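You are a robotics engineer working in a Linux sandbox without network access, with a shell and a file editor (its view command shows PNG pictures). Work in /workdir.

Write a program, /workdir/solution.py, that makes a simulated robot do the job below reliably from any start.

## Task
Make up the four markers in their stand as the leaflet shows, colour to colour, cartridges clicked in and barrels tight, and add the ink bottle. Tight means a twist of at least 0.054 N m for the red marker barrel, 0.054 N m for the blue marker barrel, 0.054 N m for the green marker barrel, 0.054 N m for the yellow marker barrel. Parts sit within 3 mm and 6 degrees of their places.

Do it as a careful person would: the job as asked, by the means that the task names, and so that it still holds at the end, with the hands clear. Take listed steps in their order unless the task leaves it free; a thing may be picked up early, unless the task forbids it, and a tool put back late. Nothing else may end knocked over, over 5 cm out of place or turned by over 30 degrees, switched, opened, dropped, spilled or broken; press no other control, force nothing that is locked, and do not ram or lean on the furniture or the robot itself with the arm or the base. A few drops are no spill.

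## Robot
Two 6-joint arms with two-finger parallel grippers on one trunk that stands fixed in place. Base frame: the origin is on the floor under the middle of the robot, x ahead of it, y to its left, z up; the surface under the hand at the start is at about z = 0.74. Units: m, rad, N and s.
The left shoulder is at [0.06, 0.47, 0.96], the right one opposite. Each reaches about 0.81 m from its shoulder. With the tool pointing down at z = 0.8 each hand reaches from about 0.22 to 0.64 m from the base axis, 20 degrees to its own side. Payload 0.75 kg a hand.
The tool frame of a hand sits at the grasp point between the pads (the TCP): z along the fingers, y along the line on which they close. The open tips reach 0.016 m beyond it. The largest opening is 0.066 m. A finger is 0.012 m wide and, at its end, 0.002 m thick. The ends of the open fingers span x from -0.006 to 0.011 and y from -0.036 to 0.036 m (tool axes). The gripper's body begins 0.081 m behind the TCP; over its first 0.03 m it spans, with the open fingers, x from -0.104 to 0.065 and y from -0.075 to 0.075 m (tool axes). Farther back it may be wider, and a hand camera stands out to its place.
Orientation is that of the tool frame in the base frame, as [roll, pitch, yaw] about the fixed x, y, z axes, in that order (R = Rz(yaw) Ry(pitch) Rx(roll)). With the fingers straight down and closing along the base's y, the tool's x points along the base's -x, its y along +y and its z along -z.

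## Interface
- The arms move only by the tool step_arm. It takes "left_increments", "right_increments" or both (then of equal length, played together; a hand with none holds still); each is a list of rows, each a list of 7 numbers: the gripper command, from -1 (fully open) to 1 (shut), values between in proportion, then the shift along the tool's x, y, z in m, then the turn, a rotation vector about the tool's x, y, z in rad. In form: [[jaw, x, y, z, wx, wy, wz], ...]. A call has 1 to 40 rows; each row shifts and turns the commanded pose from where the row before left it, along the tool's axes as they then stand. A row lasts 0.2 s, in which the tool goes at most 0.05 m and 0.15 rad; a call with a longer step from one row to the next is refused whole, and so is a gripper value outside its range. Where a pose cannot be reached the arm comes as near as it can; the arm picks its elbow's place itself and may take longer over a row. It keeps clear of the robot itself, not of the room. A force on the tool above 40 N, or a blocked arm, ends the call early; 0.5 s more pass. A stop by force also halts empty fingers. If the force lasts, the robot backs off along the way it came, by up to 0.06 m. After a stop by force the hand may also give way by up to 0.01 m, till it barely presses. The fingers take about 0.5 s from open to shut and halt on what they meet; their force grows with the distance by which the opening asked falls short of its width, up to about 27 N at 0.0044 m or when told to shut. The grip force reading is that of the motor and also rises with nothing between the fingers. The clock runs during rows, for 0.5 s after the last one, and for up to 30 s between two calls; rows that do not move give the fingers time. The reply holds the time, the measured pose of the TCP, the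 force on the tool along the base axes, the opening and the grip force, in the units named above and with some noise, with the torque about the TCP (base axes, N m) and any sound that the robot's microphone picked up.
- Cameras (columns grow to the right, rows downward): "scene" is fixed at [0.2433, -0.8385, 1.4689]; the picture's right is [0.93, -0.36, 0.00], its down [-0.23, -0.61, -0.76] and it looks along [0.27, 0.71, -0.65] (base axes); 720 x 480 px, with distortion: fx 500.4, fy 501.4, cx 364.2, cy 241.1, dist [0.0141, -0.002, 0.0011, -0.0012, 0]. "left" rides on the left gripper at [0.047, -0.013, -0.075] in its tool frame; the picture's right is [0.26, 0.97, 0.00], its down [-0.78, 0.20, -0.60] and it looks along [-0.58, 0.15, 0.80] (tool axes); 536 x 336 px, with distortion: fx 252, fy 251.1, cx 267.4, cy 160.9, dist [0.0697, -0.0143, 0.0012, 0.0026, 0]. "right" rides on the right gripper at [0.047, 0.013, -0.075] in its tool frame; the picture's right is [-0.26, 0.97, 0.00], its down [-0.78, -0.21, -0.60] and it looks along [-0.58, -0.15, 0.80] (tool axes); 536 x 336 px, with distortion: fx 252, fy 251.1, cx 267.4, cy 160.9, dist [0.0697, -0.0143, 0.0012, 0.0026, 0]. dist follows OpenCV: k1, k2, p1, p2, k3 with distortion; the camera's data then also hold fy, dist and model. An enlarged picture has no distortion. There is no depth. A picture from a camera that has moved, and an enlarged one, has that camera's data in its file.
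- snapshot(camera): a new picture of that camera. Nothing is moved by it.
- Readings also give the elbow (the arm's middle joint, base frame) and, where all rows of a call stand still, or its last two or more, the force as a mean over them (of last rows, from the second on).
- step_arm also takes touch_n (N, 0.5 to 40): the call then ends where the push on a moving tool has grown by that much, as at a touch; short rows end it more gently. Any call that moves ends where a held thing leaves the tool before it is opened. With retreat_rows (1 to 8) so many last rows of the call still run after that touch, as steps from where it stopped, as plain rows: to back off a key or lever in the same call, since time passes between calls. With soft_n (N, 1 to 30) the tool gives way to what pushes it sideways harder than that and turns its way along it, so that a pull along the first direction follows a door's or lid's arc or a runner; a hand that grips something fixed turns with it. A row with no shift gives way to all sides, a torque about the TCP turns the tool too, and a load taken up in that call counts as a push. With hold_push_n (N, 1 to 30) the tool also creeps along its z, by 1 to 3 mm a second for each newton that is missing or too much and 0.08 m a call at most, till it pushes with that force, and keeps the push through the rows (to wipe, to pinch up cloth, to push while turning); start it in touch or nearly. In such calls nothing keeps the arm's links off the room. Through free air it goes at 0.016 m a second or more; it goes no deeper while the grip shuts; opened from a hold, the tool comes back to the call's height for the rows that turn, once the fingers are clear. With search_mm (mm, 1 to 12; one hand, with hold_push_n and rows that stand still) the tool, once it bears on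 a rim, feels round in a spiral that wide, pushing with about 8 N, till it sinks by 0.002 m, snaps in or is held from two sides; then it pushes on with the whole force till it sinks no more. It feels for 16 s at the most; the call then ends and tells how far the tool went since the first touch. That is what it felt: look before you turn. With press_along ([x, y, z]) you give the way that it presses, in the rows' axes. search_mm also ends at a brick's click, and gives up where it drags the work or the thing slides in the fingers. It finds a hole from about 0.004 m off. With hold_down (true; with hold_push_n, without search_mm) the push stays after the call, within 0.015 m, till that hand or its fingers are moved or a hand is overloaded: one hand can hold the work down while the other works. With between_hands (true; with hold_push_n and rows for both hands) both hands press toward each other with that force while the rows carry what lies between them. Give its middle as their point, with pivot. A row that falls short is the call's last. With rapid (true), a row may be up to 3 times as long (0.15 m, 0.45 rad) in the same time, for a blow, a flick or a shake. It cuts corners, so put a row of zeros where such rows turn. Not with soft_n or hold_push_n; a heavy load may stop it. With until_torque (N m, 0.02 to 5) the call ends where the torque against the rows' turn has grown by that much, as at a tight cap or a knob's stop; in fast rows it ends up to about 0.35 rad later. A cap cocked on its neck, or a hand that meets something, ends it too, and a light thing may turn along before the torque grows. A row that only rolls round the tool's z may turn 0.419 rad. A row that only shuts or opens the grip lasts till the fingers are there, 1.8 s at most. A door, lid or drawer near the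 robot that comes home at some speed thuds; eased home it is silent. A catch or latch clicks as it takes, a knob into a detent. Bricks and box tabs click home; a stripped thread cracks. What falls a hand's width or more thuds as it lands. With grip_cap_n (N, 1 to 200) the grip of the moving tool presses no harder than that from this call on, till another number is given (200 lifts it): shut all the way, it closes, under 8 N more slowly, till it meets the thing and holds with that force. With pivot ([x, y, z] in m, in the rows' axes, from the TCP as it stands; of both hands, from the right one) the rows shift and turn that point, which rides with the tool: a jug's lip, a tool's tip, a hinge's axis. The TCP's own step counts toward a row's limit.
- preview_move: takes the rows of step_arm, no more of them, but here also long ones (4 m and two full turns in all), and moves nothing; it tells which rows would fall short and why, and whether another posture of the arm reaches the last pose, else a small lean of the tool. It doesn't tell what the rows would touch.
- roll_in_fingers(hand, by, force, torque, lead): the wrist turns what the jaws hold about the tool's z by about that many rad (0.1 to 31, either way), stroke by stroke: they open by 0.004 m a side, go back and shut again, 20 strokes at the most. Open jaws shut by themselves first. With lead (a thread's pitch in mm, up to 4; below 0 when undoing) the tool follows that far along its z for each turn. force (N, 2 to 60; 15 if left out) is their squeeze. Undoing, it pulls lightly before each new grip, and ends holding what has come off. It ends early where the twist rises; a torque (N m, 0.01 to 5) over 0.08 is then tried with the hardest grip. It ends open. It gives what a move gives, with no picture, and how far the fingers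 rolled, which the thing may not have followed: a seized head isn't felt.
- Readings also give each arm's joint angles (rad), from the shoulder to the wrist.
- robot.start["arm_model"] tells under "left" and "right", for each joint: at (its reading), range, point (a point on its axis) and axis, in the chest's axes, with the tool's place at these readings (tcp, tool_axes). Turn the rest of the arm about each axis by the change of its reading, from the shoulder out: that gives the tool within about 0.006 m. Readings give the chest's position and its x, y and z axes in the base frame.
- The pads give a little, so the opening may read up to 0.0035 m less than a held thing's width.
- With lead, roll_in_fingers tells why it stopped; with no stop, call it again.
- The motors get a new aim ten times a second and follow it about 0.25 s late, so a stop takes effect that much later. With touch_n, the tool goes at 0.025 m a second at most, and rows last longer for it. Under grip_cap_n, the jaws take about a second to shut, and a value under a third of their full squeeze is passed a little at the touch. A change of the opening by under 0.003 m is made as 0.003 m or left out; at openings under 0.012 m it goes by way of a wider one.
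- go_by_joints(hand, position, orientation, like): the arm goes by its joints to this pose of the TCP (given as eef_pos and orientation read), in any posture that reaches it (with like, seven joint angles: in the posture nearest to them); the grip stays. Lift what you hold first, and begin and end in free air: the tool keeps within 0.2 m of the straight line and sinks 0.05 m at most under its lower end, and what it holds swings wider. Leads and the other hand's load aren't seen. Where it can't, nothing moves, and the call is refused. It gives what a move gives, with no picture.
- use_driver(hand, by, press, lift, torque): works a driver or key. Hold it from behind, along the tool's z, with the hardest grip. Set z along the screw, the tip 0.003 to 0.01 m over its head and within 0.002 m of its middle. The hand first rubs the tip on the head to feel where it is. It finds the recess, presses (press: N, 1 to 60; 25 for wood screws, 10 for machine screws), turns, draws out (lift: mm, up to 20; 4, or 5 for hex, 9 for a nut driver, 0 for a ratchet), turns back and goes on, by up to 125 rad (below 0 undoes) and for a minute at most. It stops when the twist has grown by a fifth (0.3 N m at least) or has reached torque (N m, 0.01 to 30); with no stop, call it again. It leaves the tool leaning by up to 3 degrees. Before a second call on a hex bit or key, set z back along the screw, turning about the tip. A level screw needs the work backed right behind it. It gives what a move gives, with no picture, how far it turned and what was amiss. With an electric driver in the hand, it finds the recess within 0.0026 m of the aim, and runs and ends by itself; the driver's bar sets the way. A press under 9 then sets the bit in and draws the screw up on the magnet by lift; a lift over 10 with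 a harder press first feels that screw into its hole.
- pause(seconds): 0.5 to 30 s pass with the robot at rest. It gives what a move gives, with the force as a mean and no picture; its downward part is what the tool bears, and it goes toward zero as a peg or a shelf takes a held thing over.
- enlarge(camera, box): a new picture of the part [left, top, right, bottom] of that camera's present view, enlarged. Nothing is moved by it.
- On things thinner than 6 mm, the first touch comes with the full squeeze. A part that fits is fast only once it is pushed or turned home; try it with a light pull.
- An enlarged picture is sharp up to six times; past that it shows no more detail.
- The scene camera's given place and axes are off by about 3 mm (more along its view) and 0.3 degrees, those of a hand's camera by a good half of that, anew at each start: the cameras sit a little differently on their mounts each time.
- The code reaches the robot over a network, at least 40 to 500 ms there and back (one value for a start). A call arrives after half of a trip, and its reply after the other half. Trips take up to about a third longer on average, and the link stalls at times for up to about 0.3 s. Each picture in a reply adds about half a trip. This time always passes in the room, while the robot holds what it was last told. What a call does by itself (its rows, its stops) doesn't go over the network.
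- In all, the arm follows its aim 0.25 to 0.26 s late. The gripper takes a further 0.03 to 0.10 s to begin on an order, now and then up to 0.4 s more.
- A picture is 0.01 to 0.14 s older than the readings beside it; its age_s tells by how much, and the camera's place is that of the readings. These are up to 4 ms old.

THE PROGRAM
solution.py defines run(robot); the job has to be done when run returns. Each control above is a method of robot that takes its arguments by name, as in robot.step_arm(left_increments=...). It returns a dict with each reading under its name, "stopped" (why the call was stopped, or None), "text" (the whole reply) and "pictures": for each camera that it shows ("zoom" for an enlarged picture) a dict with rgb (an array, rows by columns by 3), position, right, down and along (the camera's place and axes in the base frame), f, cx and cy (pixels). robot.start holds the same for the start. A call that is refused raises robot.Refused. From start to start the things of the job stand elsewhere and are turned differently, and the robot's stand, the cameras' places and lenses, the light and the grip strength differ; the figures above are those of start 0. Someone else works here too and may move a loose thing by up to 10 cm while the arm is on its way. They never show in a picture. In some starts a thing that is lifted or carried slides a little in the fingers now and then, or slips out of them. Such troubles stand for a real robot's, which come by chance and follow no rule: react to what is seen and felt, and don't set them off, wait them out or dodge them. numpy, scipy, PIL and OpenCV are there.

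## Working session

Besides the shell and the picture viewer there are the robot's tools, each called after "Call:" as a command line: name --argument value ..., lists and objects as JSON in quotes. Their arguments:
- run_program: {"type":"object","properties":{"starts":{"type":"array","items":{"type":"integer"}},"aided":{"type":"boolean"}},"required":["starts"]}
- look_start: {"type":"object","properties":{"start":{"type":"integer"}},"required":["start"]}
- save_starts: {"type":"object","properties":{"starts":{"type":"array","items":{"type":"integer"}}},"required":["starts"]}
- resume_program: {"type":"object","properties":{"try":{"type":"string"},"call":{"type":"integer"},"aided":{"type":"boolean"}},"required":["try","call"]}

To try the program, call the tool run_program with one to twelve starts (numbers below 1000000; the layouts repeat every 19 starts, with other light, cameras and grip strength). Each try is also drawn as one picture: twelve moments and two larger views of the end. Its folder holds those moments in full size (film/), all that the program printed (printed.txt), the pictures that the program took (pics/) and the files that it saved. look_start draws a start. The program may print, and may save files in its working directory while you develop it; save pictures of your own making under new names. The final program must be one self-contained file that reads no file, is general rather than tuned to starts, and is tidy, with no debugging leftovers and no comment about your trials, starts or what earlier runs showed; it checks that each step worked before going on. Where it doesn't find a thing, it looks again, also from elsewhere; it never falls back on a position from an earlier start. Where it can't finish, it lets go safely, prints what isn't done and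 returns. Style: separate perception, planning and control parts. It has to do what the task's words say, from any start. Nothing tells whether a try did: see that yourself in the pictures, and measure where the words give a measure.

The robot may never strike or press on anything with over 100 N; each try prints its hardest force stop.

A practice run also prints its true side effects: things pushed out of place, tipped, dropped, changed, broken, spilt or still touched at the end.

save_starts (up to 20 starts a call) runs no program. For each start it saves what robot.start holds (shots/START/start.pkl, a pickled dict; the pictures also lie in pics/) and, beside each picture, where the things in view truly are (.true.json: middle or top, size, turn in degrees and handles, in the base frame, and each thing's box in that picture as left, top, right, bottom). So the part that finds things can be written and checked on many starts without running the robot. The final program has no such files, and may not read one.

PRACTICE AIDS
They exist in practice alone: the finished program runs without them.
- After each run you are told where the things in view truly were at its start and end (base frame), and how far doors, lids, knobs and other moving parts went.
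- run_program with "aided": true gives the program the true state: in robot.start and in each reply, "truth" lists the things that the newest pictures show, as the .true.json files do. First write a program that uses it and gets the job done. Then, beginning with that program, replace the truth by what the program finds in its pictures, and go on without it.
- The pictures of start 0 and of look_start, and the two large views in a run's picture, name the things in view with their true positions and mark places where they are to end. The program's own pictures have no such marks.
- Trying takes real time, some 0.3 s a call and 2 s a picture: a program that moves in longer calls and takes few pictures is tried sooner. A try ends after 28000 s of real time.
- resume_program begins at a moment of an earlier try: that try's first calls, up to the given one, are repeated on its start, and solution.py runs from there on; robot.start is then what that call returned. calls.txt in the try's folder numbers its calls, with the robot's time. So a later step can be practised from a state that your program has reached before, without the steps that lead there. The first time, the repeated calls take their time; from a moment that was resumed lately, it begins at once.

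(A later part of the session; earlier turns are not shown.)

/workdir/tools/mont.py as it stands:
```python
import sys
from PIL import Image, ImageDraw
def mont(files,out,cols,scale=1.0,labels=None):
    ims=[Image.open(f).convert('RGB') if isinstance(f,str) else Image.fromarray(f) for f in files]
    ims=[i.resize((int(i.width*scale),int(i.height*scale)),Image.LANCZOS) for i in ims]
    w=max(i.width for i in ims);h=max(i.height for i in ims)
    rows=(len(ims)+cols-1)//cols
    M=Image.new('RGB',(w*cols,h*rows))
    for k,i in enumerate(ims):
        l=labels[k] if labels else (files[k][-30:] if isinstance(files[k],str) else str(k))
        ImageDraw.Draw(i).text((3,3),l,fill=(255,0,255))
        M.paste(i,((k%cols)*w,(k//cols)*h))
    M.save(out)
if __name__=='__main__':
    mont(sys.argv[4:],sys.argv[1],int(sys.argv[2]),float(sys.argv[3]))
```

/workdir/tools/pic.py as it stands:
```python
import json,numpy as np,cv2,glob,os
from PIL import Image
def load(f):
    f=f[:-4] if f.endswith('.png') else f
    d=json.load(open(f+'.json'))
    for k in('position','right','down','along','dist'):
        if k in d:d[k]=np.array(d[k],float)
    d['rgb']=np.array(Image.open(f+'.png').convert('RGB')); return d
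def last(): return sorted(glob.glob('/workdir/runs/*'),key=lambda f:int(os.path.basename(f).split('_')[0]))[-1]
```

View /workdir/v/a.png

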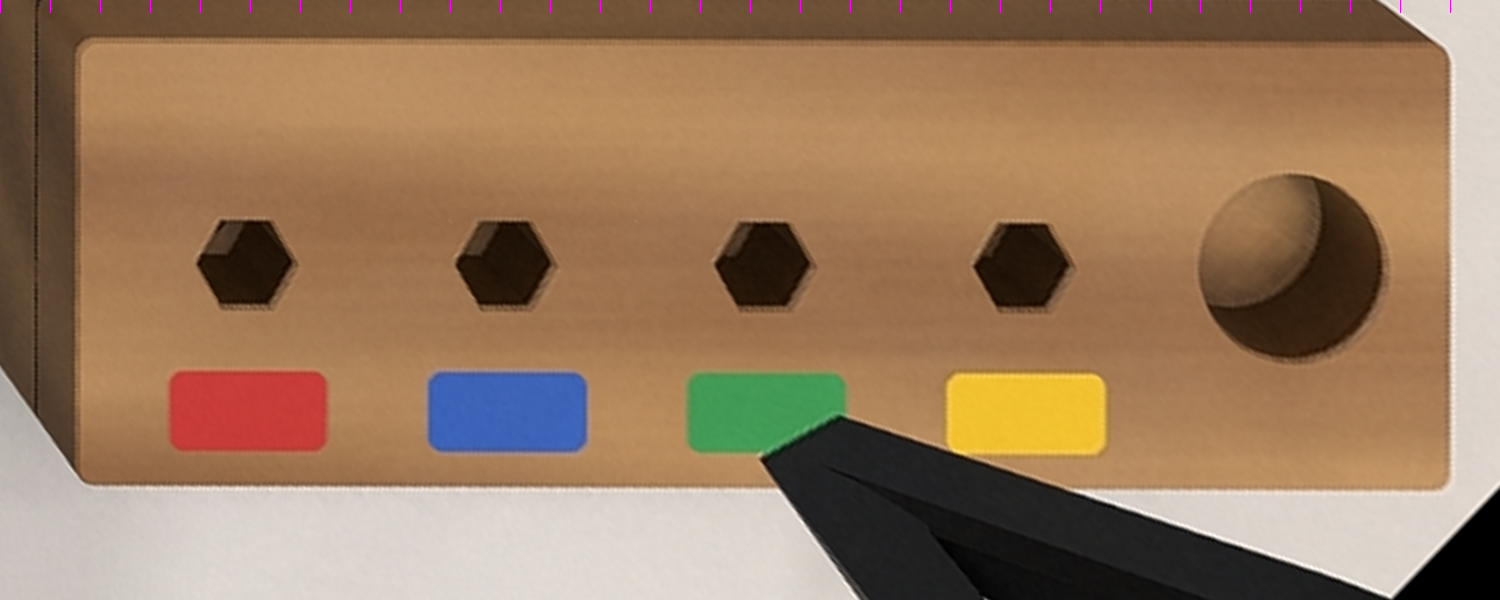

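View /workdir/v/b.png

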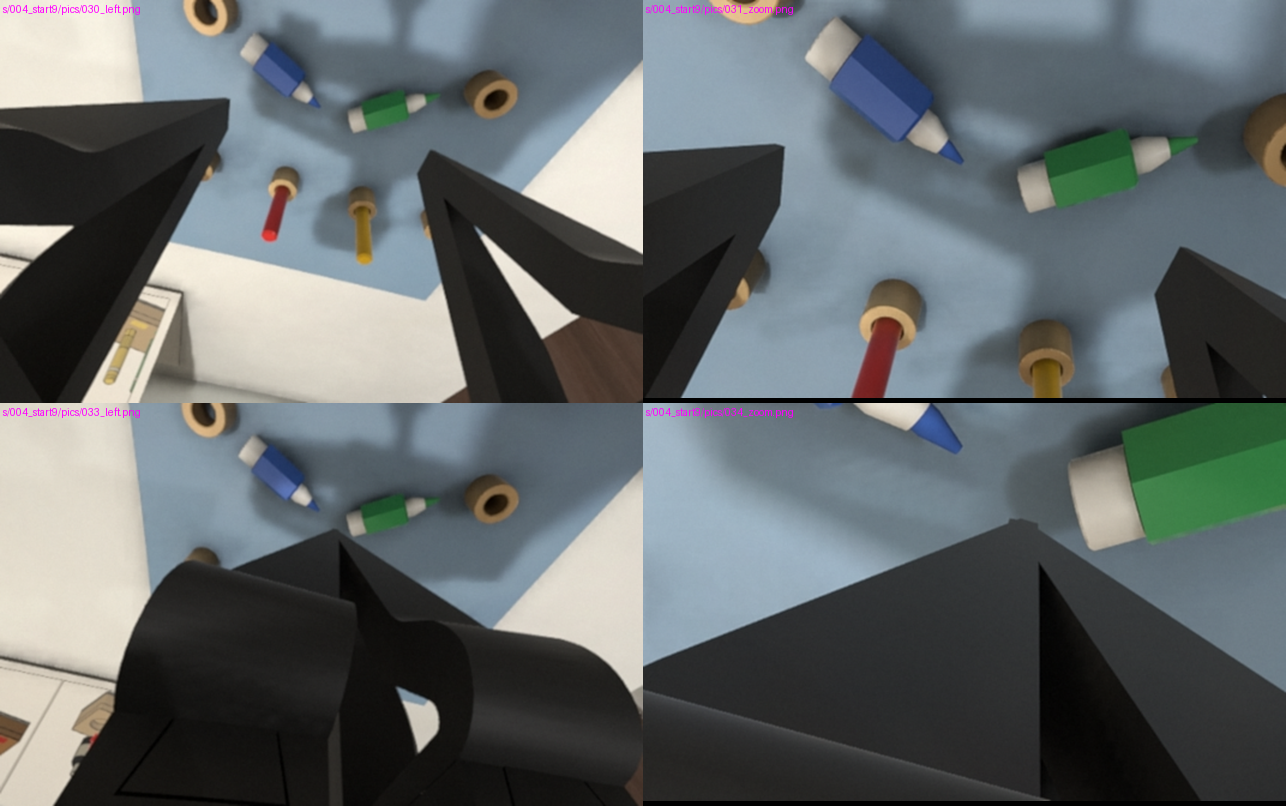

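```bash
cd /workdir; cat > tools/truth.py <<'E'
import json,numpy as np
def truth(s):
    d={}
    for c in ['scene','left','right']:
        for t in json.load(open(f'/workdir/shots/{s}/pics/000_{c}.true.json'))['things']:
            n=t['name']
            if n=='parts board': n+=' L' if t['centre'][1]>0 else ' R'
            d[n]=t
    return d
E
python3 - <<'E'
import sys,pickle;sys.path.insert(0,'tools')
from truth import *
np.set_printoptions(precision=2,suppress=True,linewidth=200)
for s in range(19):
    d=truth(s);t=d['marker stand'];a=np.radians(t['yaw']);u=np.array([np.cos(a),np.sin(a)])
    H=np.array([np.array(t['centre'][:2])+x*u for x in(-.104,-.052,0,.052,.106)])
    st=pickle.load(open(f'shots/{s}/start.pkl','rb'))
    print(s,t['centre'][:2],t['yaw'],'L',np.linalg.norm(H-[.06,.47],axis=1),'R',np.linalg.norm(H-[.06,-.47],axis=1),[ (d[k]['centre'][:2],d[k]['yaw']) for k in('parts board L','parts board R') if k in d],st['chest position'],st['arm_model']['left']['point'][1])
E
python3 - <<'E'
import sys;sys.path.insert(0,'/workdir/tools')
from pic import *
from mont import mont
out=[]
for s in [0,1,2,4,5,6,7,10,12,14,17,18]:
    pic=load(f'/workdir/shots/{s}/pics/000_scene')
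    ys=np.arange(.7,-.75,-.0025);xs=np.arange(.95,.15,-.0025)
    Y,X=np.meshgrid(ys,xs);W=np.stack([X,Y,0*X+.74],-1)-pic['position']
    z=W@pic['along'];u=pic['cx']+pic['f']*(W@pic['right'])/z;v=pic['cy']+pic['f']*(W@pic['down'])/z
    im=cv2.remap(pic['rgb'],u.astype('f4'),v.astype('f4'),cv2.INTER_LINEAR).copy()
    for sy in(.47,-.47): cv2.circle(im,(int((.7-sy)/.0025),int((.95-.06)/.0025)),int(.59/.0025),(255,0,255),1)
    for x in np.arange(.2,.9,.1): cv2.line(im,(275,int((.95-x)/.0025)),(285,int((.95-x)/.0025)),(0,255,0))
    out.append(im)
mont(out,'/workdir/v/a.png',3,1,[str(s) for s in [0,1,2,4,5,6,7,10,12,14,17,18]])
E
```

```text
0 [0.543, -0.091] -55.0 L [0.64 0.69 0.74 0.79 0.85] R [0.63 0.62 0.61 0.61 0.62] [([0.506, 0.205], -90.0)] [0.0002, 0.0001, 0.96] [0.06, 0.47, 0.0]
1 [0.489, 0.055] 7.0 L [0.54 0.57 0.6  0.63 0.67] R [0.61 0.64 0.68 0.72 0.76] [([0.506, 0.355], -90.0), ([0.507, -0.322], -87.0)] [0.0, -0.0001, 0.9599] [0.06, 0.47, 0.0]
2 [0.412, 0.002] -51.0 L [0.48 0.53 0.59 0.64 0.69] R [0.62 0.6  0.59 0.58 0.57] [([0.405, 0.296], -91.0), ([0.432, -0.348], -91.0)] [0.0001, 0.0001, 0.96] [0.06, 0.47, 0.0]
3 [0.475, -0.081] 23.0 L [0.67 0.68 0.69 0.7  0.72] R [0.47 0.52 0.57 0.62 0.67] [([0.456, 0.305], -90.0), ([0.469, -0.356], -84.0)] [-0.0001, 0.0, 0.9601] [0.06, 0.47, 0.0]
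4 [0.481, -0.139] 172.0 L [0.81 0.78 0.74 0.71 0.67] R [0.61 0.57 0.54 0.5  0.47] [([0.457, 0.205], -85.0), ([0.469, -0.44], -82.0)] [0.0001, 0.0001, 0.96] [0.06, 0.47, 0.0]
5 [0.538, -0.026] -157.0 L [0.73 0.71 0.69 0.67 0.66] R [0.75 0.7  0.65 0.6  0.55] [([0.509, 0.246], -86.0), ([0.514, -0.377], -99.0)] [-0.0001, 0.0001, 0.9598] [0.06, 0.47, 0.0]
6 [0.514, -0.006] 45.0 L [0.67 0.66 0.66 0.66 0.66] R [0.55 0.6  0.65 0.7  0.76] [([0.506, 0.305], -90.0), ([0.496, -0.312], -100.0)] [0.0, -0.0002, 0.9601] [0.06, 0.47, 0.0]
7 [0.471, -0.164] 93.0 L [0.85 0.8  0.76 0.71 0.67] R [0.46 0.49 0.51 0.54 0.58] [([0.507, 0.149], -86.0), ([0.497, -0.512], -98.0)] [0.0001, 0.0001, 0.9601] [0.06, 0.47, 0.0]
8 [0.477, -0.058] -62.0 L [0.57 0.62 0.67 0.72 0.78] R [0.62 0.6  0.59 0.57 0.57] [([0.456, 0.255], -90.0)] [0.0001, -0.0, 0.9602] [0.06, 0.47, 0.0]
9 [0.456, -0.075] -28.0 L [0.58 0.63 0.67 0.72 0.77] R [0.54 0.55 0.56 0.58 0.6 ] [([0.455, 0.257], -88.0), ([0.452, -0.415], -83.0)] [-0.0001, -0.0, 0.96] [0.06, 0.47, 0.0]
10 [0.405, -0.015] 66.0 L [0.65 0.62 0.6  0.57 0.55] R [0.47 0.52 0.57 0.62 0.67] [([0.456, 0.286], -90.0), ([0.454, -0.385], -83.0)] [0.0001, -0.0001, 0.96] [0.06, 0.47, 0.0]
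11 [0.55, -0.042] -110.0 L [0.67 0.69 0.71 0.73 0.76] R [0.74 0.7  0.65 0.61 0.56] [([0.452, 0.253], -91.0)] [-0.0001, 0.0, 0.9602] [0.06, 0.47, 0.0]
12 [0.587, -0.179] 99.0 L [0.93 0.88 0.84 0.79 0.75] R [0.57 0.59 0.6  0.62 0.65] [([0.455, 0.155], -92.0), ([0.471, -0.503], -82.0)] [-0.0001, -0.0, 0.96] [0.06, 0.47, 0.0]
13 [0.517, -0.082] -33.0 L [0.62 0.67 0.72 0.77 0.82] R [0.58 0.59 0.6  0.62 0.64] [([0.509, 0.245], -93.0), ([0.519, -0.4], -95.0)] [0.0001, 0.0001, 0.96] [0.06, 0.47, 0.0]
14 [0.453, 0.041] -16.0 L [0.5  0.54 0.58 0.63 0.67] R [0.61 0.63 0.64 0.67 0.69] [([0.406, 0.341], -82.0), ([0.418, -0.32], -90.0)] [0.0001, -0.0, 0.96] [0.06, 0.47, 0.0]
15 [0.557, -0.127] -95.0 L [0.71 0.74 0.78 0.81 0.86] R [0.67 0.64 0.6  0.57 0.54] [([0.454, 0.21], -92.0), ([0.475, -0.473], -98.0)] [0.0, 0.0001, 0.9601] [0.06, 0.47, 0.0]
16 [0.519, -0.049] 80.0 L [0.76 0.73 0.69 0.66 0.63] R [0.54 0.58 0.62 0.66 0.71] [([0.455, 0.255], -89.0), ([0.458, -0.364], -82.0)] [0.0001, 0.0001, 0.9601] [0.06, 0.47, 0.0]
17 [0.506, 0.02] 2.0 L [0.57 0.6  0.63 0.67 0.71] R [0.59 0.63 0.66 0.7  0.74] [([0.509, 0.349], -91.0), ([0.521, -0.276], -88.0)] [-0.0001, 0.0001, 0.9599] [0.06, 0.47, 0.0]
18 [0.514, -0.019] 73.0 L [0.73 0.69 0.67 0.64 0.62] R [0.55 0.59 0.64 0.69 0.74] [([0.409, 0.291], -91.0), ([0.399, -0.354], -100.0)] [-0.0001, -0.0001, 0.96] [0.06, 0.47, 0.0]
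```

View /workdir/v/a.png

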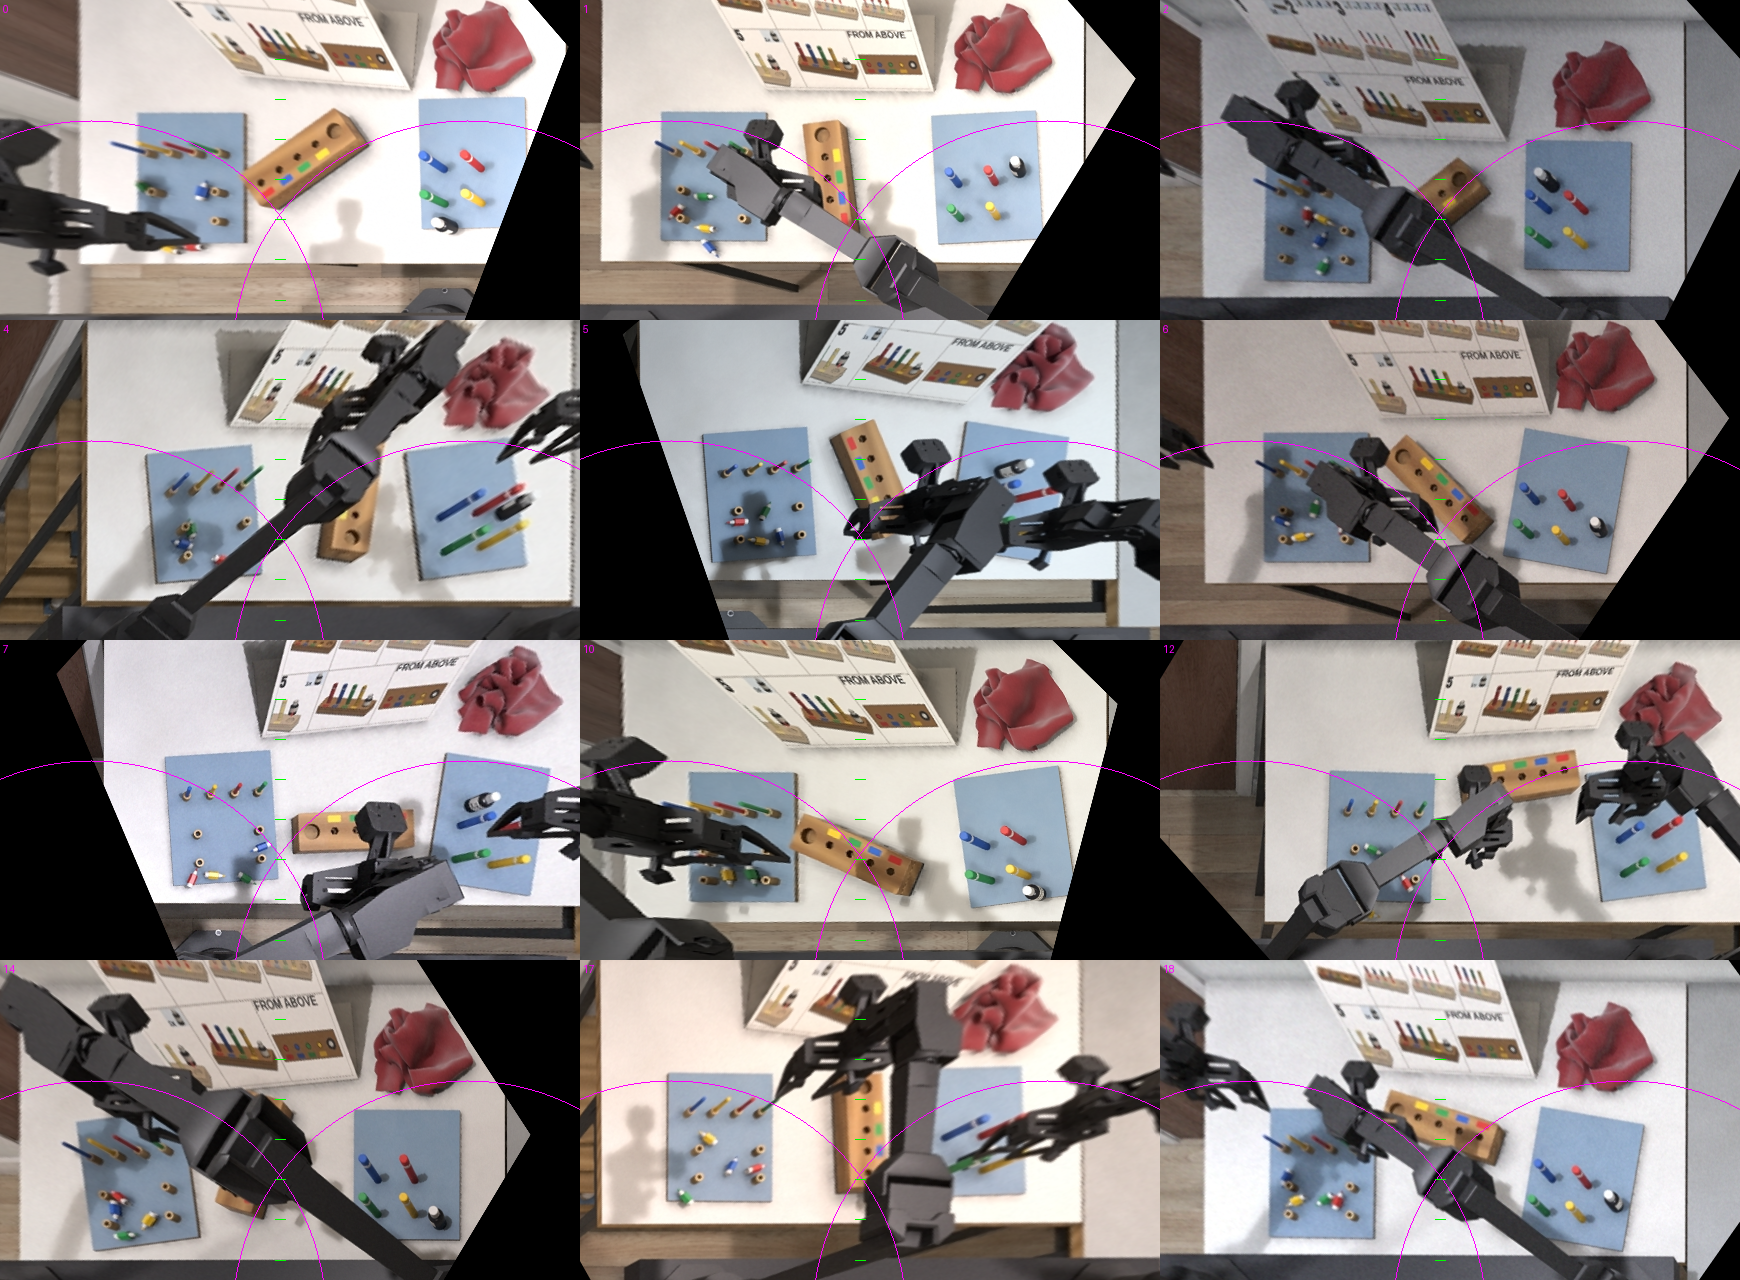

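```bash
cd /workdir; cat > src/a_geom.py <<'E'
import itertools
import math

import cv2
import numpy as np
from scipy import ndimage
from scipy.spatial.transform import Rotation

# ======================================================================
# Geometry
# ======================================================================

EX, EY, EZ = np.eye(3)


def unit(v):
    v = np.asarray(v, float)
    return v / (np.linalg.norm(v, axis=-1, keepdims=True) + 1e-12)


def norm(v):
    return float(np.linalg.norm(v))


def wrap(angle, period=2 * math.pi):
    return (angle + period / 2) % period - period / 2


def rot(rotvec):
    return cv2.Rodrigues(np.asarray(rotvec, float).reshape(3, 1))[0]


def rotvec(R):
    return Rotation.from_matrix(R).as_rotvec()


def pose(R=None, p=None):
    T = np.eye(4)
    if R is not None:
        T[:3, :3] = R
    if p is not None:
        T[:3, 3] = p
    return T


def shift(x=0.0, y=0.0, z=0.0):
    return pose(p=[x, y, z])


def inv(T):
    return pose(T[:3, :3].T, -T[:3, :3].T @ T[:3, 3])


def apply(T, points):
    return np.asarray(points, float) @ T[:3, :3].T + T[:3, 3]


def twist(step):
    """Small motion (three shifts, then a rotation vector) as a pose."""
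    return pose(rot(step[3:]), step[:3])


def untwist(T):
    return np.concatenate([T[:3, 3], rotvec(T[:3, :3])])


def turn_between(a, b):
    """Shortest rotation that takes direction a to direction b."""
    a, b = unit(a), unit(b)
    axis = np.cross(a, b)
    return rot(unit(axis) * math.atan2(norm(axis), a @ b))


def heading(v):
    return math.atan2(v[1], v[0])


def flat(angle):
    return np.array([math.cos(angle), math.sin(angle), 0.0])


def angle_between(a, b):
    return math.acos(np.clip(unit(a) @ unit(b), -1, 1))


class View:
    """One picture with its camera; `frame` is the camera's pose (x right, y down, z along)."""

    def __init__(self, picture):
        axes = np.array([picture["right"], picture["down"], picture["along"]], float).T
        u, _, vt = np.linalg.svd(axes)
        self.frame = pose(u @ vt, picture["position"])
        self.focal = np.array([picture["f"], picture.get("fy", picture["f"])], float)
        self.centre = np.array([picture["cx"], picture["cy"]], float)
        self.dist = np.array(picture.get("dist", np.zeros(5)), float)
        self.rgb = np.asarray(picture["rgb"])[..., :3].astype(np.float32)
        self.size = np.array(self.rgb.shape[1::-1])
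        self.hidden = None

    def project(self, points):
        """Pixels of points given in the camera's own axes."""
        depth = np.maximum(points[..., 2], 1e-3)
        x, y = points[..., 0] / depth, points[..., 1] / depth
        k1, k2, p1, p2, _ = self.dist
        r2 = np.minimum(x * x + y * y, 2.5)
        gain = 1 + k1 * r2 + k2 * r2 * r2
        xd = x * gain + 2 * p1 * x * y + p2 * (r2 + 2 * x * x)
        yd = y * gain + p1 * (r2 + 2 * y * y) + 2 * p2 * x * y
        return np.stack([xd, yd], -1) * self.focal + self.centre

    def pixels(self, points):
        """Pixels of points given in the frame that `frame` is given in."""
        return self.project(apply(inv(self.frame), points))

    def rays(self, pixels):
        K = np.array([[self.focal[0], 0, self.centre[0]], [0, self.focal[1], self.centre[1]], [0, 0, 1]])
        pixels = np.asarray(pixels, float)
        xy = cv2.undistortPoints(pixels.reshape(-1, 1, 2), K, self.dist).reshape(-1, 2)
        rays = unit(np.column_stack([xy, np.ones(len(xy))])) @ self.frame[:3, :3].T
        return rays.reshape(pixels.shape[:-1] + (3,))

    def on_plane(self, pixels, height):
        rays = self.rays(pixels)
        origin = self.frame[:3, 3]
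        return origin + rays * ((height - origin[2]) / np.minimum(rays[..., 2], -1e-3))[..., None]

    def inside(self, pixels, margin=0.0):
        return np.all((pixels >= margin) & (pixels <= self.size - 1 - margin), axis=-1)

    def sample(self, pixels, image=None):
        image = self.rgb if image is None else image
        pixels = np.asarray(pixels, np.float32)
        grid = pixels.reshape(-1, 1, 2) if pixels.ndim == 2 else pixels
        values = cv2.remap(image, grid[..., 0], grid[..., 1], cv2.INTER_LINEAR, borderMode=cv2.BORDER_REPLICATE)
        return values.reshape(pixels.shape[:-1] + image.shape[2:])


class Kinematics:
    """One arm: waist, shoulder, elbow and a spherical wrist, measured from the robot's arm model."""

    def __init__(self, model, chest):
        used = [0, 1, 3, 4, 5, 6]
        at = np.array(model["at"])[used]
        points = np.array(model["point"])[used] + chest
        self.limits = np.array(model["range"])[used]
        self.sense = float(np.sign(model["axis"][0][2]))
        self.shoulder = points[1]
        upper = points[2] - points[1]
        self.upper = norm(upper)
        self.fore = norm(points[4] - points[2])
        self.hand = norm(np.array(model["tcp"]) + chest - points[4])
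        self.crank = math.atan2(upper @ flat(self.sense * at[0]), upper[2]) - at[1]

    def chain(self, q):
        """Elbow, wrist, the six joint axes and the tool's pose."""
        s = self.sense
        waist = rot(EZ * s * q[0])
        elbow = self.shoulder + waist @ rot(EY * (q[1] + self.crank)) @ EZ * self.upper
        forearm = waist @ rot(EY * (q[1] + q[2]))
        wrist = elbow + forearm[:, 2] * self.fore
        rolled = forearm @ rot(EZ * s * q[3])
        R = rolled @ rot(EY * q[4]) @ rot(EZ * s * q[5])
        axes = np.array([s * EZ, waist[:, 1], waist[:, 1], s * forearm[:, 2], rolled[:, 1], s * R[:, 2]])
        return elbow, wrist, axes, pose(R, wrist + R[:, 2] * self.hand)

    def forward(self, q):
        return self.chain(q)[3]

    def jacobian(self, q):
        elbow, wrist, axes, T = self.chain(q)
        pivots = np.array([self.shoulder, self.shoulder, elbow, wrist, wrist, wrist])
        return np.vstack([np.cross(axes, T[:3, 3] - pivots).T, axes.T])

    def inverse(self, T, margin=0.0):
        """Joint angles (elbow up, wrist bent down) for a tool pose, or None."""
        s = self.sense
        d = T[:3, 3] - T[:3, 2] * self.hand - self.shoulder
        bend = (d @ d - self.upper ** 2 - self.fore ** 2) / (2 * self.upper * self.fore)
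        if abs(bend) > 1:
            return None
        bend = math.acos(bend)
        lean = math.atan2(math.hypot(d[0], d[1]), d[2]) - math.atan2(
            self.fore * math.sin(bend), self.upper + self.fore * math.cos(bend))
        W = (rot(EZ * heading(d)) @ rot(EY * (lean + bend))).T @ T[:3, :3]
        q = np.array([s * heading(d), lean - self.crank, bend + self.crank, s * math.atan2(W[1, 2], W[0, 2]),
                      math.acos(np.clip(W[2, 2], -1, 1)), s * math.atan2(W[2, 1], -W[2, 0])])
        if np.any(q < self.limits[:, 0] + margin) or np.any(q > self.limits[:, 1] - margin):
            return None
        return q

E
cat > tools/dev.py <<'E'
import sys,pickle,glob,os
sys.path.insert(0,'/workdir/tools')
from pic import load,last,Image
from mont import mont
from truth import truth
import numpy as np
np.set_printoptions(precision=4,suppress=True,linewidth=200)
for _f in sorted(glob.glob('/workdir/src/[a-z]_*.py')): exec(compile(open(_f).read(),_f,'exec'))
def rpose(r,h): return pose(Rotation.from_euler('xyz',r[h+'_orientation']).as_matrix(),r[h+'_eef_pos'])
def rq(r,h): return np.array(r[h+'_joint angles'])[[0,1,3,4,5,6]]
E
python3 - <<'E'
exec(open('tools/dev.py').read())
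st=pickle.load(open('shots/9/start.pkl','rb'))
K={h:Kinematics(st['arm_model'][h],np.array([0,0,.96])) for h in('left','right')}
for h in K: print(K[h].upper,K[h].fore,K[h].hand,K[h].crank)
L=pickle.load(open('runs/004_start9/log.pkl','rb'))
for t,r,c in L:
    if 'time_s' in r:
        for h in K:
            T=rpose(r,h);q=rq(r,h)
            print(h,untwist(inv(K[h].forward(q))@T)*1000,(K[h].inverse(T)-q)*1000)
for s in range(0,19,3):
    st=pickle.load(open(f'shots/{s}/start.pkl','rb'))
    for h in K:
        v=View(st['pictures'][h]);print(s,h,untwist(inv(rpose(st,h))@v.frame),v.focal,v.centre,v.dist)
E
```

```text
0.3058663433593175 0.30001261640137733 0.19980980956899985 0.19596773653496963
0.3058545569384245 0.30000911652814816 0.19981326282306686 0.1958293857918706
left [-0.1698 -0.2446 -0.0331  0.083  -0.9841 -0.3872] [ 0.498   0.4361 -0.6668 -0.5631 -0.5774  0.8626]
right [-0.2551 -0.3171  0.3838 -0.3741 -0.0521  2.3762] [-0.986  -0.4851  1.9904  0.18   -1.8311  1.3809]
left [-0.169  -0.2439 -0.133   0.083  -0.9841 -0.3872] [ 0.498   0.4465 -1.0136 -0.5631 -0.241   0.8624]
right [ 0.1934 -0.3655 -0.2156 -1.3034  0.043   2.6262] [-1.6678 -1.4942  0.7782  1.2134  0.2338  0.7743]
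left [ 0.1201 -0.0024  0.3667 -1.1996  0.5505 -0.3867] [ 0.498   0.457   0.6394 -0.5631  0.0955  0.8623]
right [ 0.2109  0.4152 -0.6188 -1.6493 -0.8429  0.2652] [ 0.5838 -1.4114  0.5684  0.5812 -0.9166  0.8101]
left [ 0.1201 -0.0024  0.3667 -1.1996  0.5505 -0.3867] [ 0.498   0.457   0.6394 -0.5631  0.0955  0.8623]
right [-0.2644  0.0176 -0.2508 -0.7512 -0.8467  1.9505] [-0.2879 -0.3922 -0.1025 -0.0585 -0.635   1.6763]
left [ 0.1201 -0.0024  0.3667 -1.1996  0.5505 -0.3867] [ 0.498   0.457   0.6394 -0.5631  0.0955  0.8623]
right [-0.131  -0.3635  0.1539  1.4369 -0.0571  0.9406] [-0.2429 -0.0175  0.5617 -0.4768  0.8164  0.8019]
left [ 0.1201 -0.0024  0.3667 -1.1996  0.5505 -0.3867] [ 0.498   0.457   0.6394 -0.5631  0.0955  0.8623]
right [ 0.0807  0.042   0.1788  0.0487  0.1255 -1.1535] [-0.0012  0.4636 -0.1442  0.0086 -0.1923 -1.0345]
left [ 0.1201 -0.0024  0.3667 -1.1996  0.5505 -0.3867] [ 0.498   0.457   0.6394 -0.5631  0.0955  0.8623]
right [ 0.0554 -0.1485  0.456   1.4581 -0.3248  1.9641] [ 0.4564 -6.6539 14.7035 -1.8752 -7.1756  0.1958]
left [ 0.1208 -0.0018  0.2667 -1.1996  0.5505 -0.3867] [ 0.498   0.4676  0.2922 -0.5631  0.4321  0.8621]
right [-0.2423  0.1218 -0.6354 -0.7056 -3.0097 -0.6542] [ 1.4372 -2.239  -0.1535 -1.7668 -0.1247  1.2333]
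left [-0.158   0.4097  0.3316 -0.844  -1.64   -1.3844] [-0.2776 -0.1691  1.5924 -1.8509 -2.393   2.0927]
right [ 0.2487 -0.1132  0.0083  1.1582 -0.6811  0.1751] [ 1.5232 -0.6989  0.9227 -1.987   0.3079  2.7054]
left [-0.3557  0.2937  0.1134 -1.0776 -1.2632 -1.9566] [-0.2802  0.3331 -0.1156 -1.8647 -0.7396  2.6778]
right [-0.232   0.0189 -0.3326  0.0385 -2.3034  0.5136] [ 1.0106 -1.1987 -0.0221 -1.9174 -0.3339  2.2742]
0 left [ 0.0473 -0.012  -0.0749 -0.5464 -0.4177  1.2653] [252.  251.1] [267.4 160.9] [ 0.0697 -0.0143  0.0012  0.0026  0.    ]
0 right [ 0.0478  0.0116 -0.0745 -0.4487 -0.5811  1.7604] [252.  251.1] [267.4 160.9] [ 0.0697 -0.0143  0.0012  0.0026  0.    ]
3 left [ 0.0468 -0.0125 -0.0748 -0.5424 -0.4175  1.2623] [252.  251.1] [267.4 160.9] [ 0.0697 -0.0143  0.0012  0.0026  0.    ]
3 right [ 0.0469  0.0137 -0.0741 -0.4492 -0.5833  1.7575] [252.  251.1] [267.4 160.9] [ 0.0697 -0.0143  0.0012  0.0026  0.    ]
6 left [ 0.0472 -0.0121 -0.0748 -0.5437 -0.4198  1.2627] [252.  251.1] [267.4 160.9] [ 0.0697 -0.0143  0.0012  0.0026  0.    ]
6 right [ 0.0477  0.0116 -0.0745 -0.4482 -0.5832  1.7589] [252.  251.1] [267.4 160.9] [ 0.0697 -0.0143  0.0012  0.0026  0.    ]
9 left [ 0.0473 -0.0128 -0.0748 -0.5455 -0.4188  1.2624] [252.  251.1] [267.4 160.9] [ 0.0697 -0.0143  0.0012  0.0026  0.    ]
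9 right [ 0.0462  0.0135 -0.0747 -0.4497 -0.584   1.7576] [252.  251.1] [267.4 160.9] [ 0.0697 -0.0143  0.0012  0.0026  0.    ]
12 left [ 0.0473 -0.0126 -0.0749 -0.5435 -0.4181  1.2642] [252.  251.1] [267.4 160.9] [ 0.0697 -0.0143  0.0012  0.0026  0.    ]
12 right [ 0.0468  0.0137 -0.0743 -0.4497 -0.5819  1.7591] [252.  251.1] [267.4 160.9] [ 0.0697 -0.0143  0.0012  0.0026  0.    ]
15 left [ 0.0469 -0.0124 -0.075  -0.5418 -0.4182  1.2644] [252.  251.1] [267.4 160.9] [ 0.0697 -0.0143  0.0012  0.0026  0.    ]
15 right [ 0.0476  0.0121 -0.0749 -0.4446 -0.5827  1.7585] [252.  251.1] [267.4 160.9] [ 0.0697 -0.0143  0.0012  0.0026  0.    ]
18 left [ 0.0474 -0.0123 -0.075  -0.5422 -0.4178  1.2645] [252.  251.1] [267.4 160.9] [ 0.0697 -0.0143  0.0012  0.0026  0.    ]
18 right [ 0.0471  0.0112 -0.0745 -0.4482 -0.5809  1.7591] [252.  251.1] [267.4 160.9] [ 0.0697 -0.0143  0.0012  0.0026  0.    ]
```

```bash
cd /workdir; python3 - <<'E'
exec(open('tools/dev.py').read())
out=[]
for s in [0,2,3,5,7,8,11,13,17]:
    for c in ['left','right']:
        out.append(load(f'shots/{s}/pics/000_{c}')['rgb'])
mont(out,'v/a.png',6,.6,[f'{s}{c}' for s in [0,2,3,5,7,8,11,13,17] for c in 'LR'])
out=[]
for s in range(0,12):
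    im=load(f'shots/{s}/pics/000_left')['rgb']
    out.append(np.hstack([im[65:135,160:210],im[110:180,335:385]]))
mont(out,'v/b.png',6,3)
E
```

```text
(no output)
```

View /workdir/v/a.png

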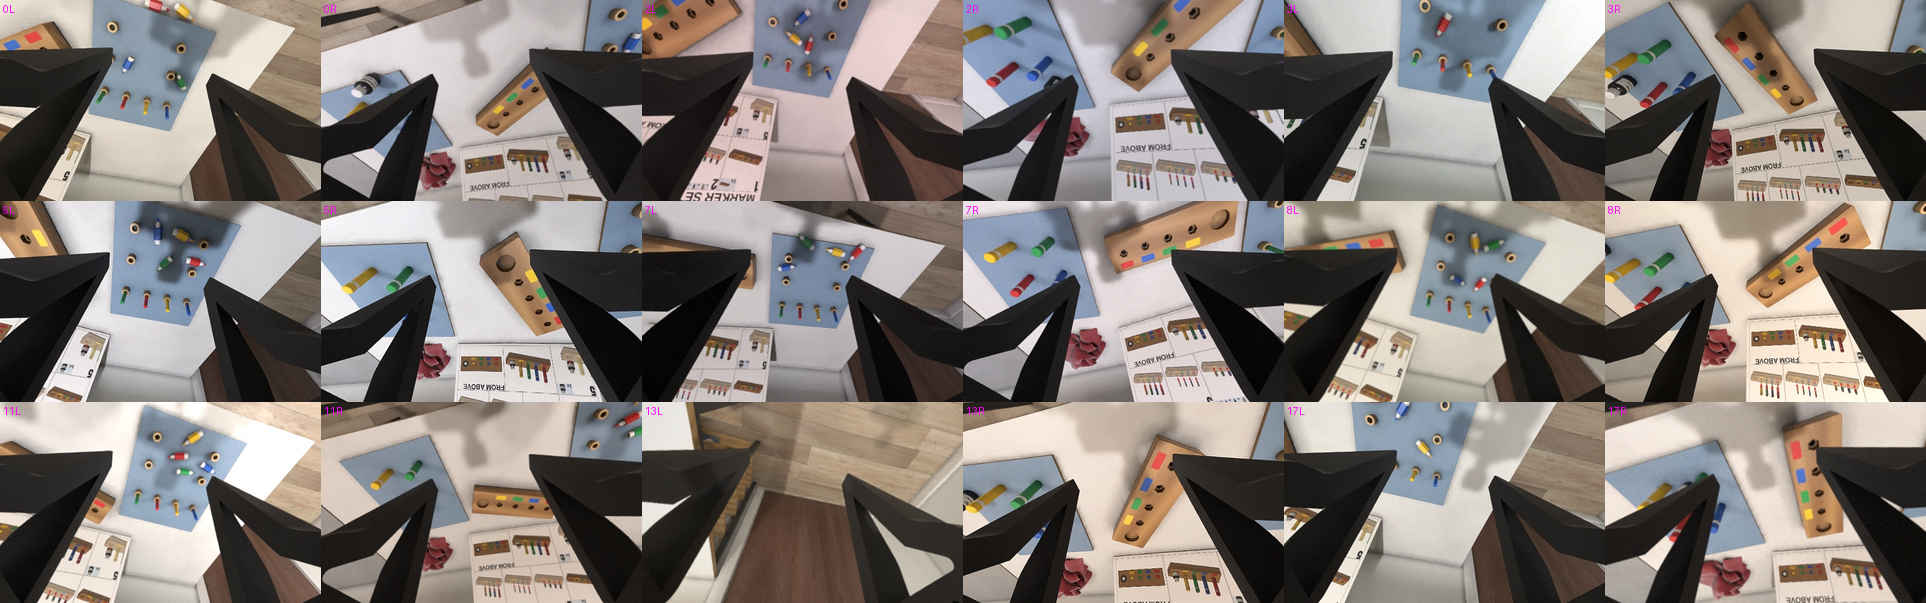

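View /workdir/v/b.png

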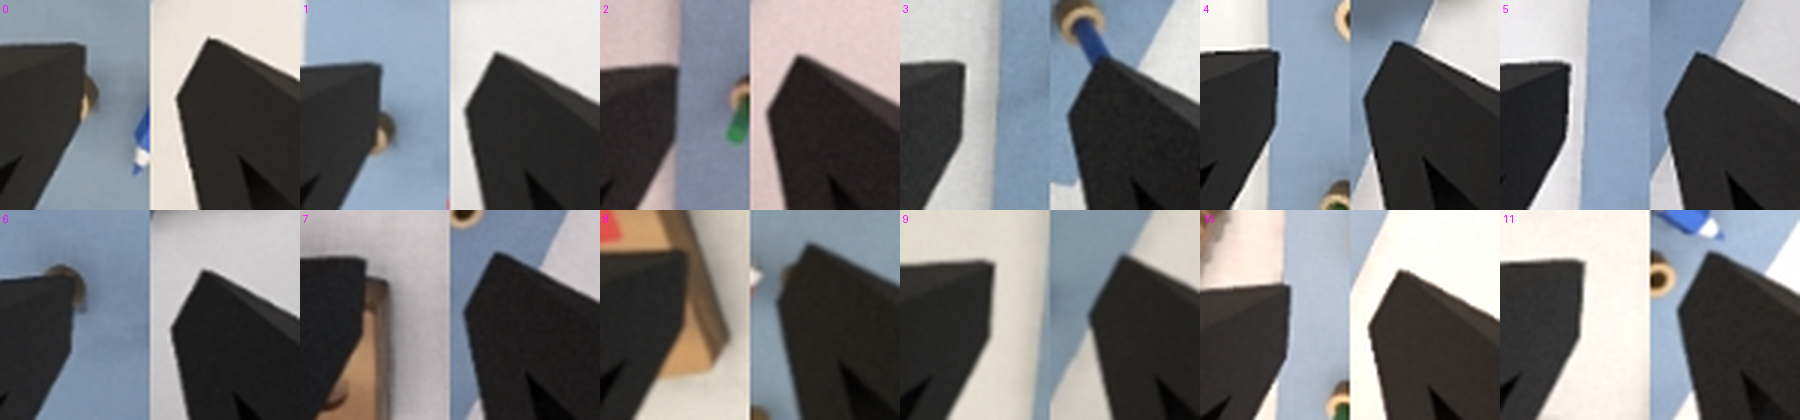

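```bash
cd /workdir; python3 - <<'E'
exec(open('tools/dev.py').read())
import collections
D=collections.defaultdict(list)
def ch(c): c=np.asarray(c,float)+8; return np.stack([np.log(c[...,0]/c[...,1]),np.log(c[...,2]/c[...,1])],-1)
for s in range(19):
    d=truth(s);v=View(load(f'shots/{s}/pics/000_scene'))
    t=d['marker stand'];S=pose(rot(EZ*np.radians(t['yaw'])),t['centre'][:2]+[.78])
    g=np.stack(np.meshgrid(np.arange(.33,.6,.01),np.arange(-.5,.5,.01),[.74]),-1).reshape(-1,3)
    px=v.pixels(g);c=v.sample(px[v.inside(px)]);l=c.mean(1);k=(l>np.percentile(l,70))&(c.max(1)<252)
    if k.sum()<20:k=(l>np.percentile(l,50))&(c.max(1)<254)
    w=np.median(c[k],0);print(s,w,ch(w),v.focal,v.frame[:3,3],(c.max(1)>=252).mean().round(2))
    def add(n,P):
        px=v.pixels(np.array([P]))
        if v.inside(px)[0]:
            c=v.sample(px)[0]
            if c.max()>.3*w.max():D[n].append([*(ch(c)-ch(w)),c.max()/w.max()])
    for i,n in enumerate(['red','blue','green','yellow']):
        add('label '+n,apply(S,[-.104+.052*i,-.03,0]));add('wood',apply(S,[-.104+.052*i,.03,0]))
        if n+' marker barrel' in d:add('barrel '+n,d[n+' marker barrel']['centre'])
    if 'parts board R' in d:add('mat',np.array(d['parts board R']['centre'])+[.1,0,-.004])
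for n in sorted(D):
    a=np.array(D[n]);print(n,len(a),np.percentile(a,[15,50,85],axis=0).T.round(2).tolist())
E
```

```text
0 [250.5    242.1211 238.8867] [ 0.033 -0.013] [500.4 501.4] [ 0.2433 -0.8385  1.4689] 0.28
1 [230.6172 221.751  226.8633] [0.0379 0.022 ] [644.2 645.5] [ 0.0371 -0.6073  1.9644] 0.22
2 [158.0078 156.979  161.0234] [0.0062 0.0242] [644.2 645.5] [-0.2327 -1.0363  2.0646] 0.0
3 [187.9072 186.9814 183.7852] [ 0.0047 -0.0165] [644.2 645.5] [-0.2875 -0.7765  2.2889] 0.0
4 [221.6323 218.7798 216.6191] [ 0.0125 -0.0096] [644.2 645.5] [-0.5861  1.337   2.1596] 0.0
5 [194.8125 200.8125 211.3848] [-0.0292  0.0494] [644.2 645.5] [0.2151 0.796  1.7781] 0.0
6 [185.5161 176.0527 170.9395] [ 0.0501 -0.0282] [644.2 645.5] [-0.0062 -0.6663  1.885 ] 0.0
7 [241.8535 237.8125 243.0571] [0.0163 0.0211] [430.6 431.4] [0.2325 0.3571 1.6326] 0.06
8 [218.5742 216.9087 205.7891] [ 0.0074 -0.0507] [644.2 645.5] [-0.223  -0.6585  1.9227] 0.0
9 [222.4062 214.3379 207.4531] [ 0.0356 -0.0315] [618.3 619.6] [0.2257 0.6836 1.3661] 0.0
10 [232.4102 228.     217.    ] [ 0.0185 -0.0477] [460.5 461.4] [ 0.2185 -0.7638  1.458 ] 0.0
11 [227.6953 209.2969 196.3984] [ 0.0813 -0.0612] [449.  449.9] [0.2821 0.4695 1.6279] 0.02
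12 [216.709  211.3867 206.5562] [ 0.024  -0.0223] [644.2 645.5] [-0.2183  0.5277  2.2741] 0.0
13 [229.1875 218.6523 207.2617] [ 0.0454 -0.0516] [412.9 413.7] [ 0.1347 -0.5237  1.7828] 0.0
14 [194.2207 184.5938 178.9092] [ 0.0488 -0.03  ] [501.8 502.8] [-0.0668 -0.5746  1.5195] 0.0
15 [215.5654 208.5781 224.0508] [0.0318 0.069 ] [644.2 645.5] [-0.1452 -0.7449  1.9275] 0.17
16 [218.4893 211.1597 203.1367] [ 0.0329 -0.0373] [644.2 645.5] [-0.5383 -0.9859  1.9901] 0.0
17 [223.3662 210.6191 211.    ] [0.0567 0.0017] [644.2 645.5] [-0.1956  1.286   1.9825] 0.2
18 [234.0674 232.6299 234.6133] [0.006  0.0082] [644.2 645.5] [-0.3021 -0.9041  2.1805] 0.04
barrel blue 19 [[-0.47, -0.34, -0.19], [0.3, 0.47, 0.59], [0.39, 0.52, 0.67]]
barrel green 17 [[-0.75, -0.62, -0.34], [-0.46, -0.34, -0.16], [0.38, 0.47, 0.58]]
barrel red 18 [[0.35, 0.64, 0.94], [0.03, 0.07, 0.1], [0.45, 0.57, 0.77]]
barrel yellow 18 [[0.09, 0.13, 0.18], [-0.84, -0.57, -0.3], [0.56, 0.7, 0.92]]
label blue 16 [[-0.43, -0.25, -0.01], [0.07, 0.44, 0.57], [0.66, 0.83, 0.89]]
label green 15 [[-0.77, -0.64, -0.13], [-0.53, -0.48, -0.3], [0.55, 0.75, 0.8]]
label red 15 [[0.05, 0.78, 1.08], [-0.21, -0.07, -0.02], [0.46, 0.93, 0.97]]
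label yellow 14 [[0.04, 0.12, 0.16], [-1.08, -0.93, -0.66], [1.05, 1.1, 1.14]]
mat 14 [[-0.16, -0.15, -0.14], [0.08, 0.14, 0.15], [0.83, 0.87, 0.97]]
wood 63 [[0.07, 0.23, 0.25], [-0.37, -0.33, -0.07], [0.54, 0.85, 0.93]]
```

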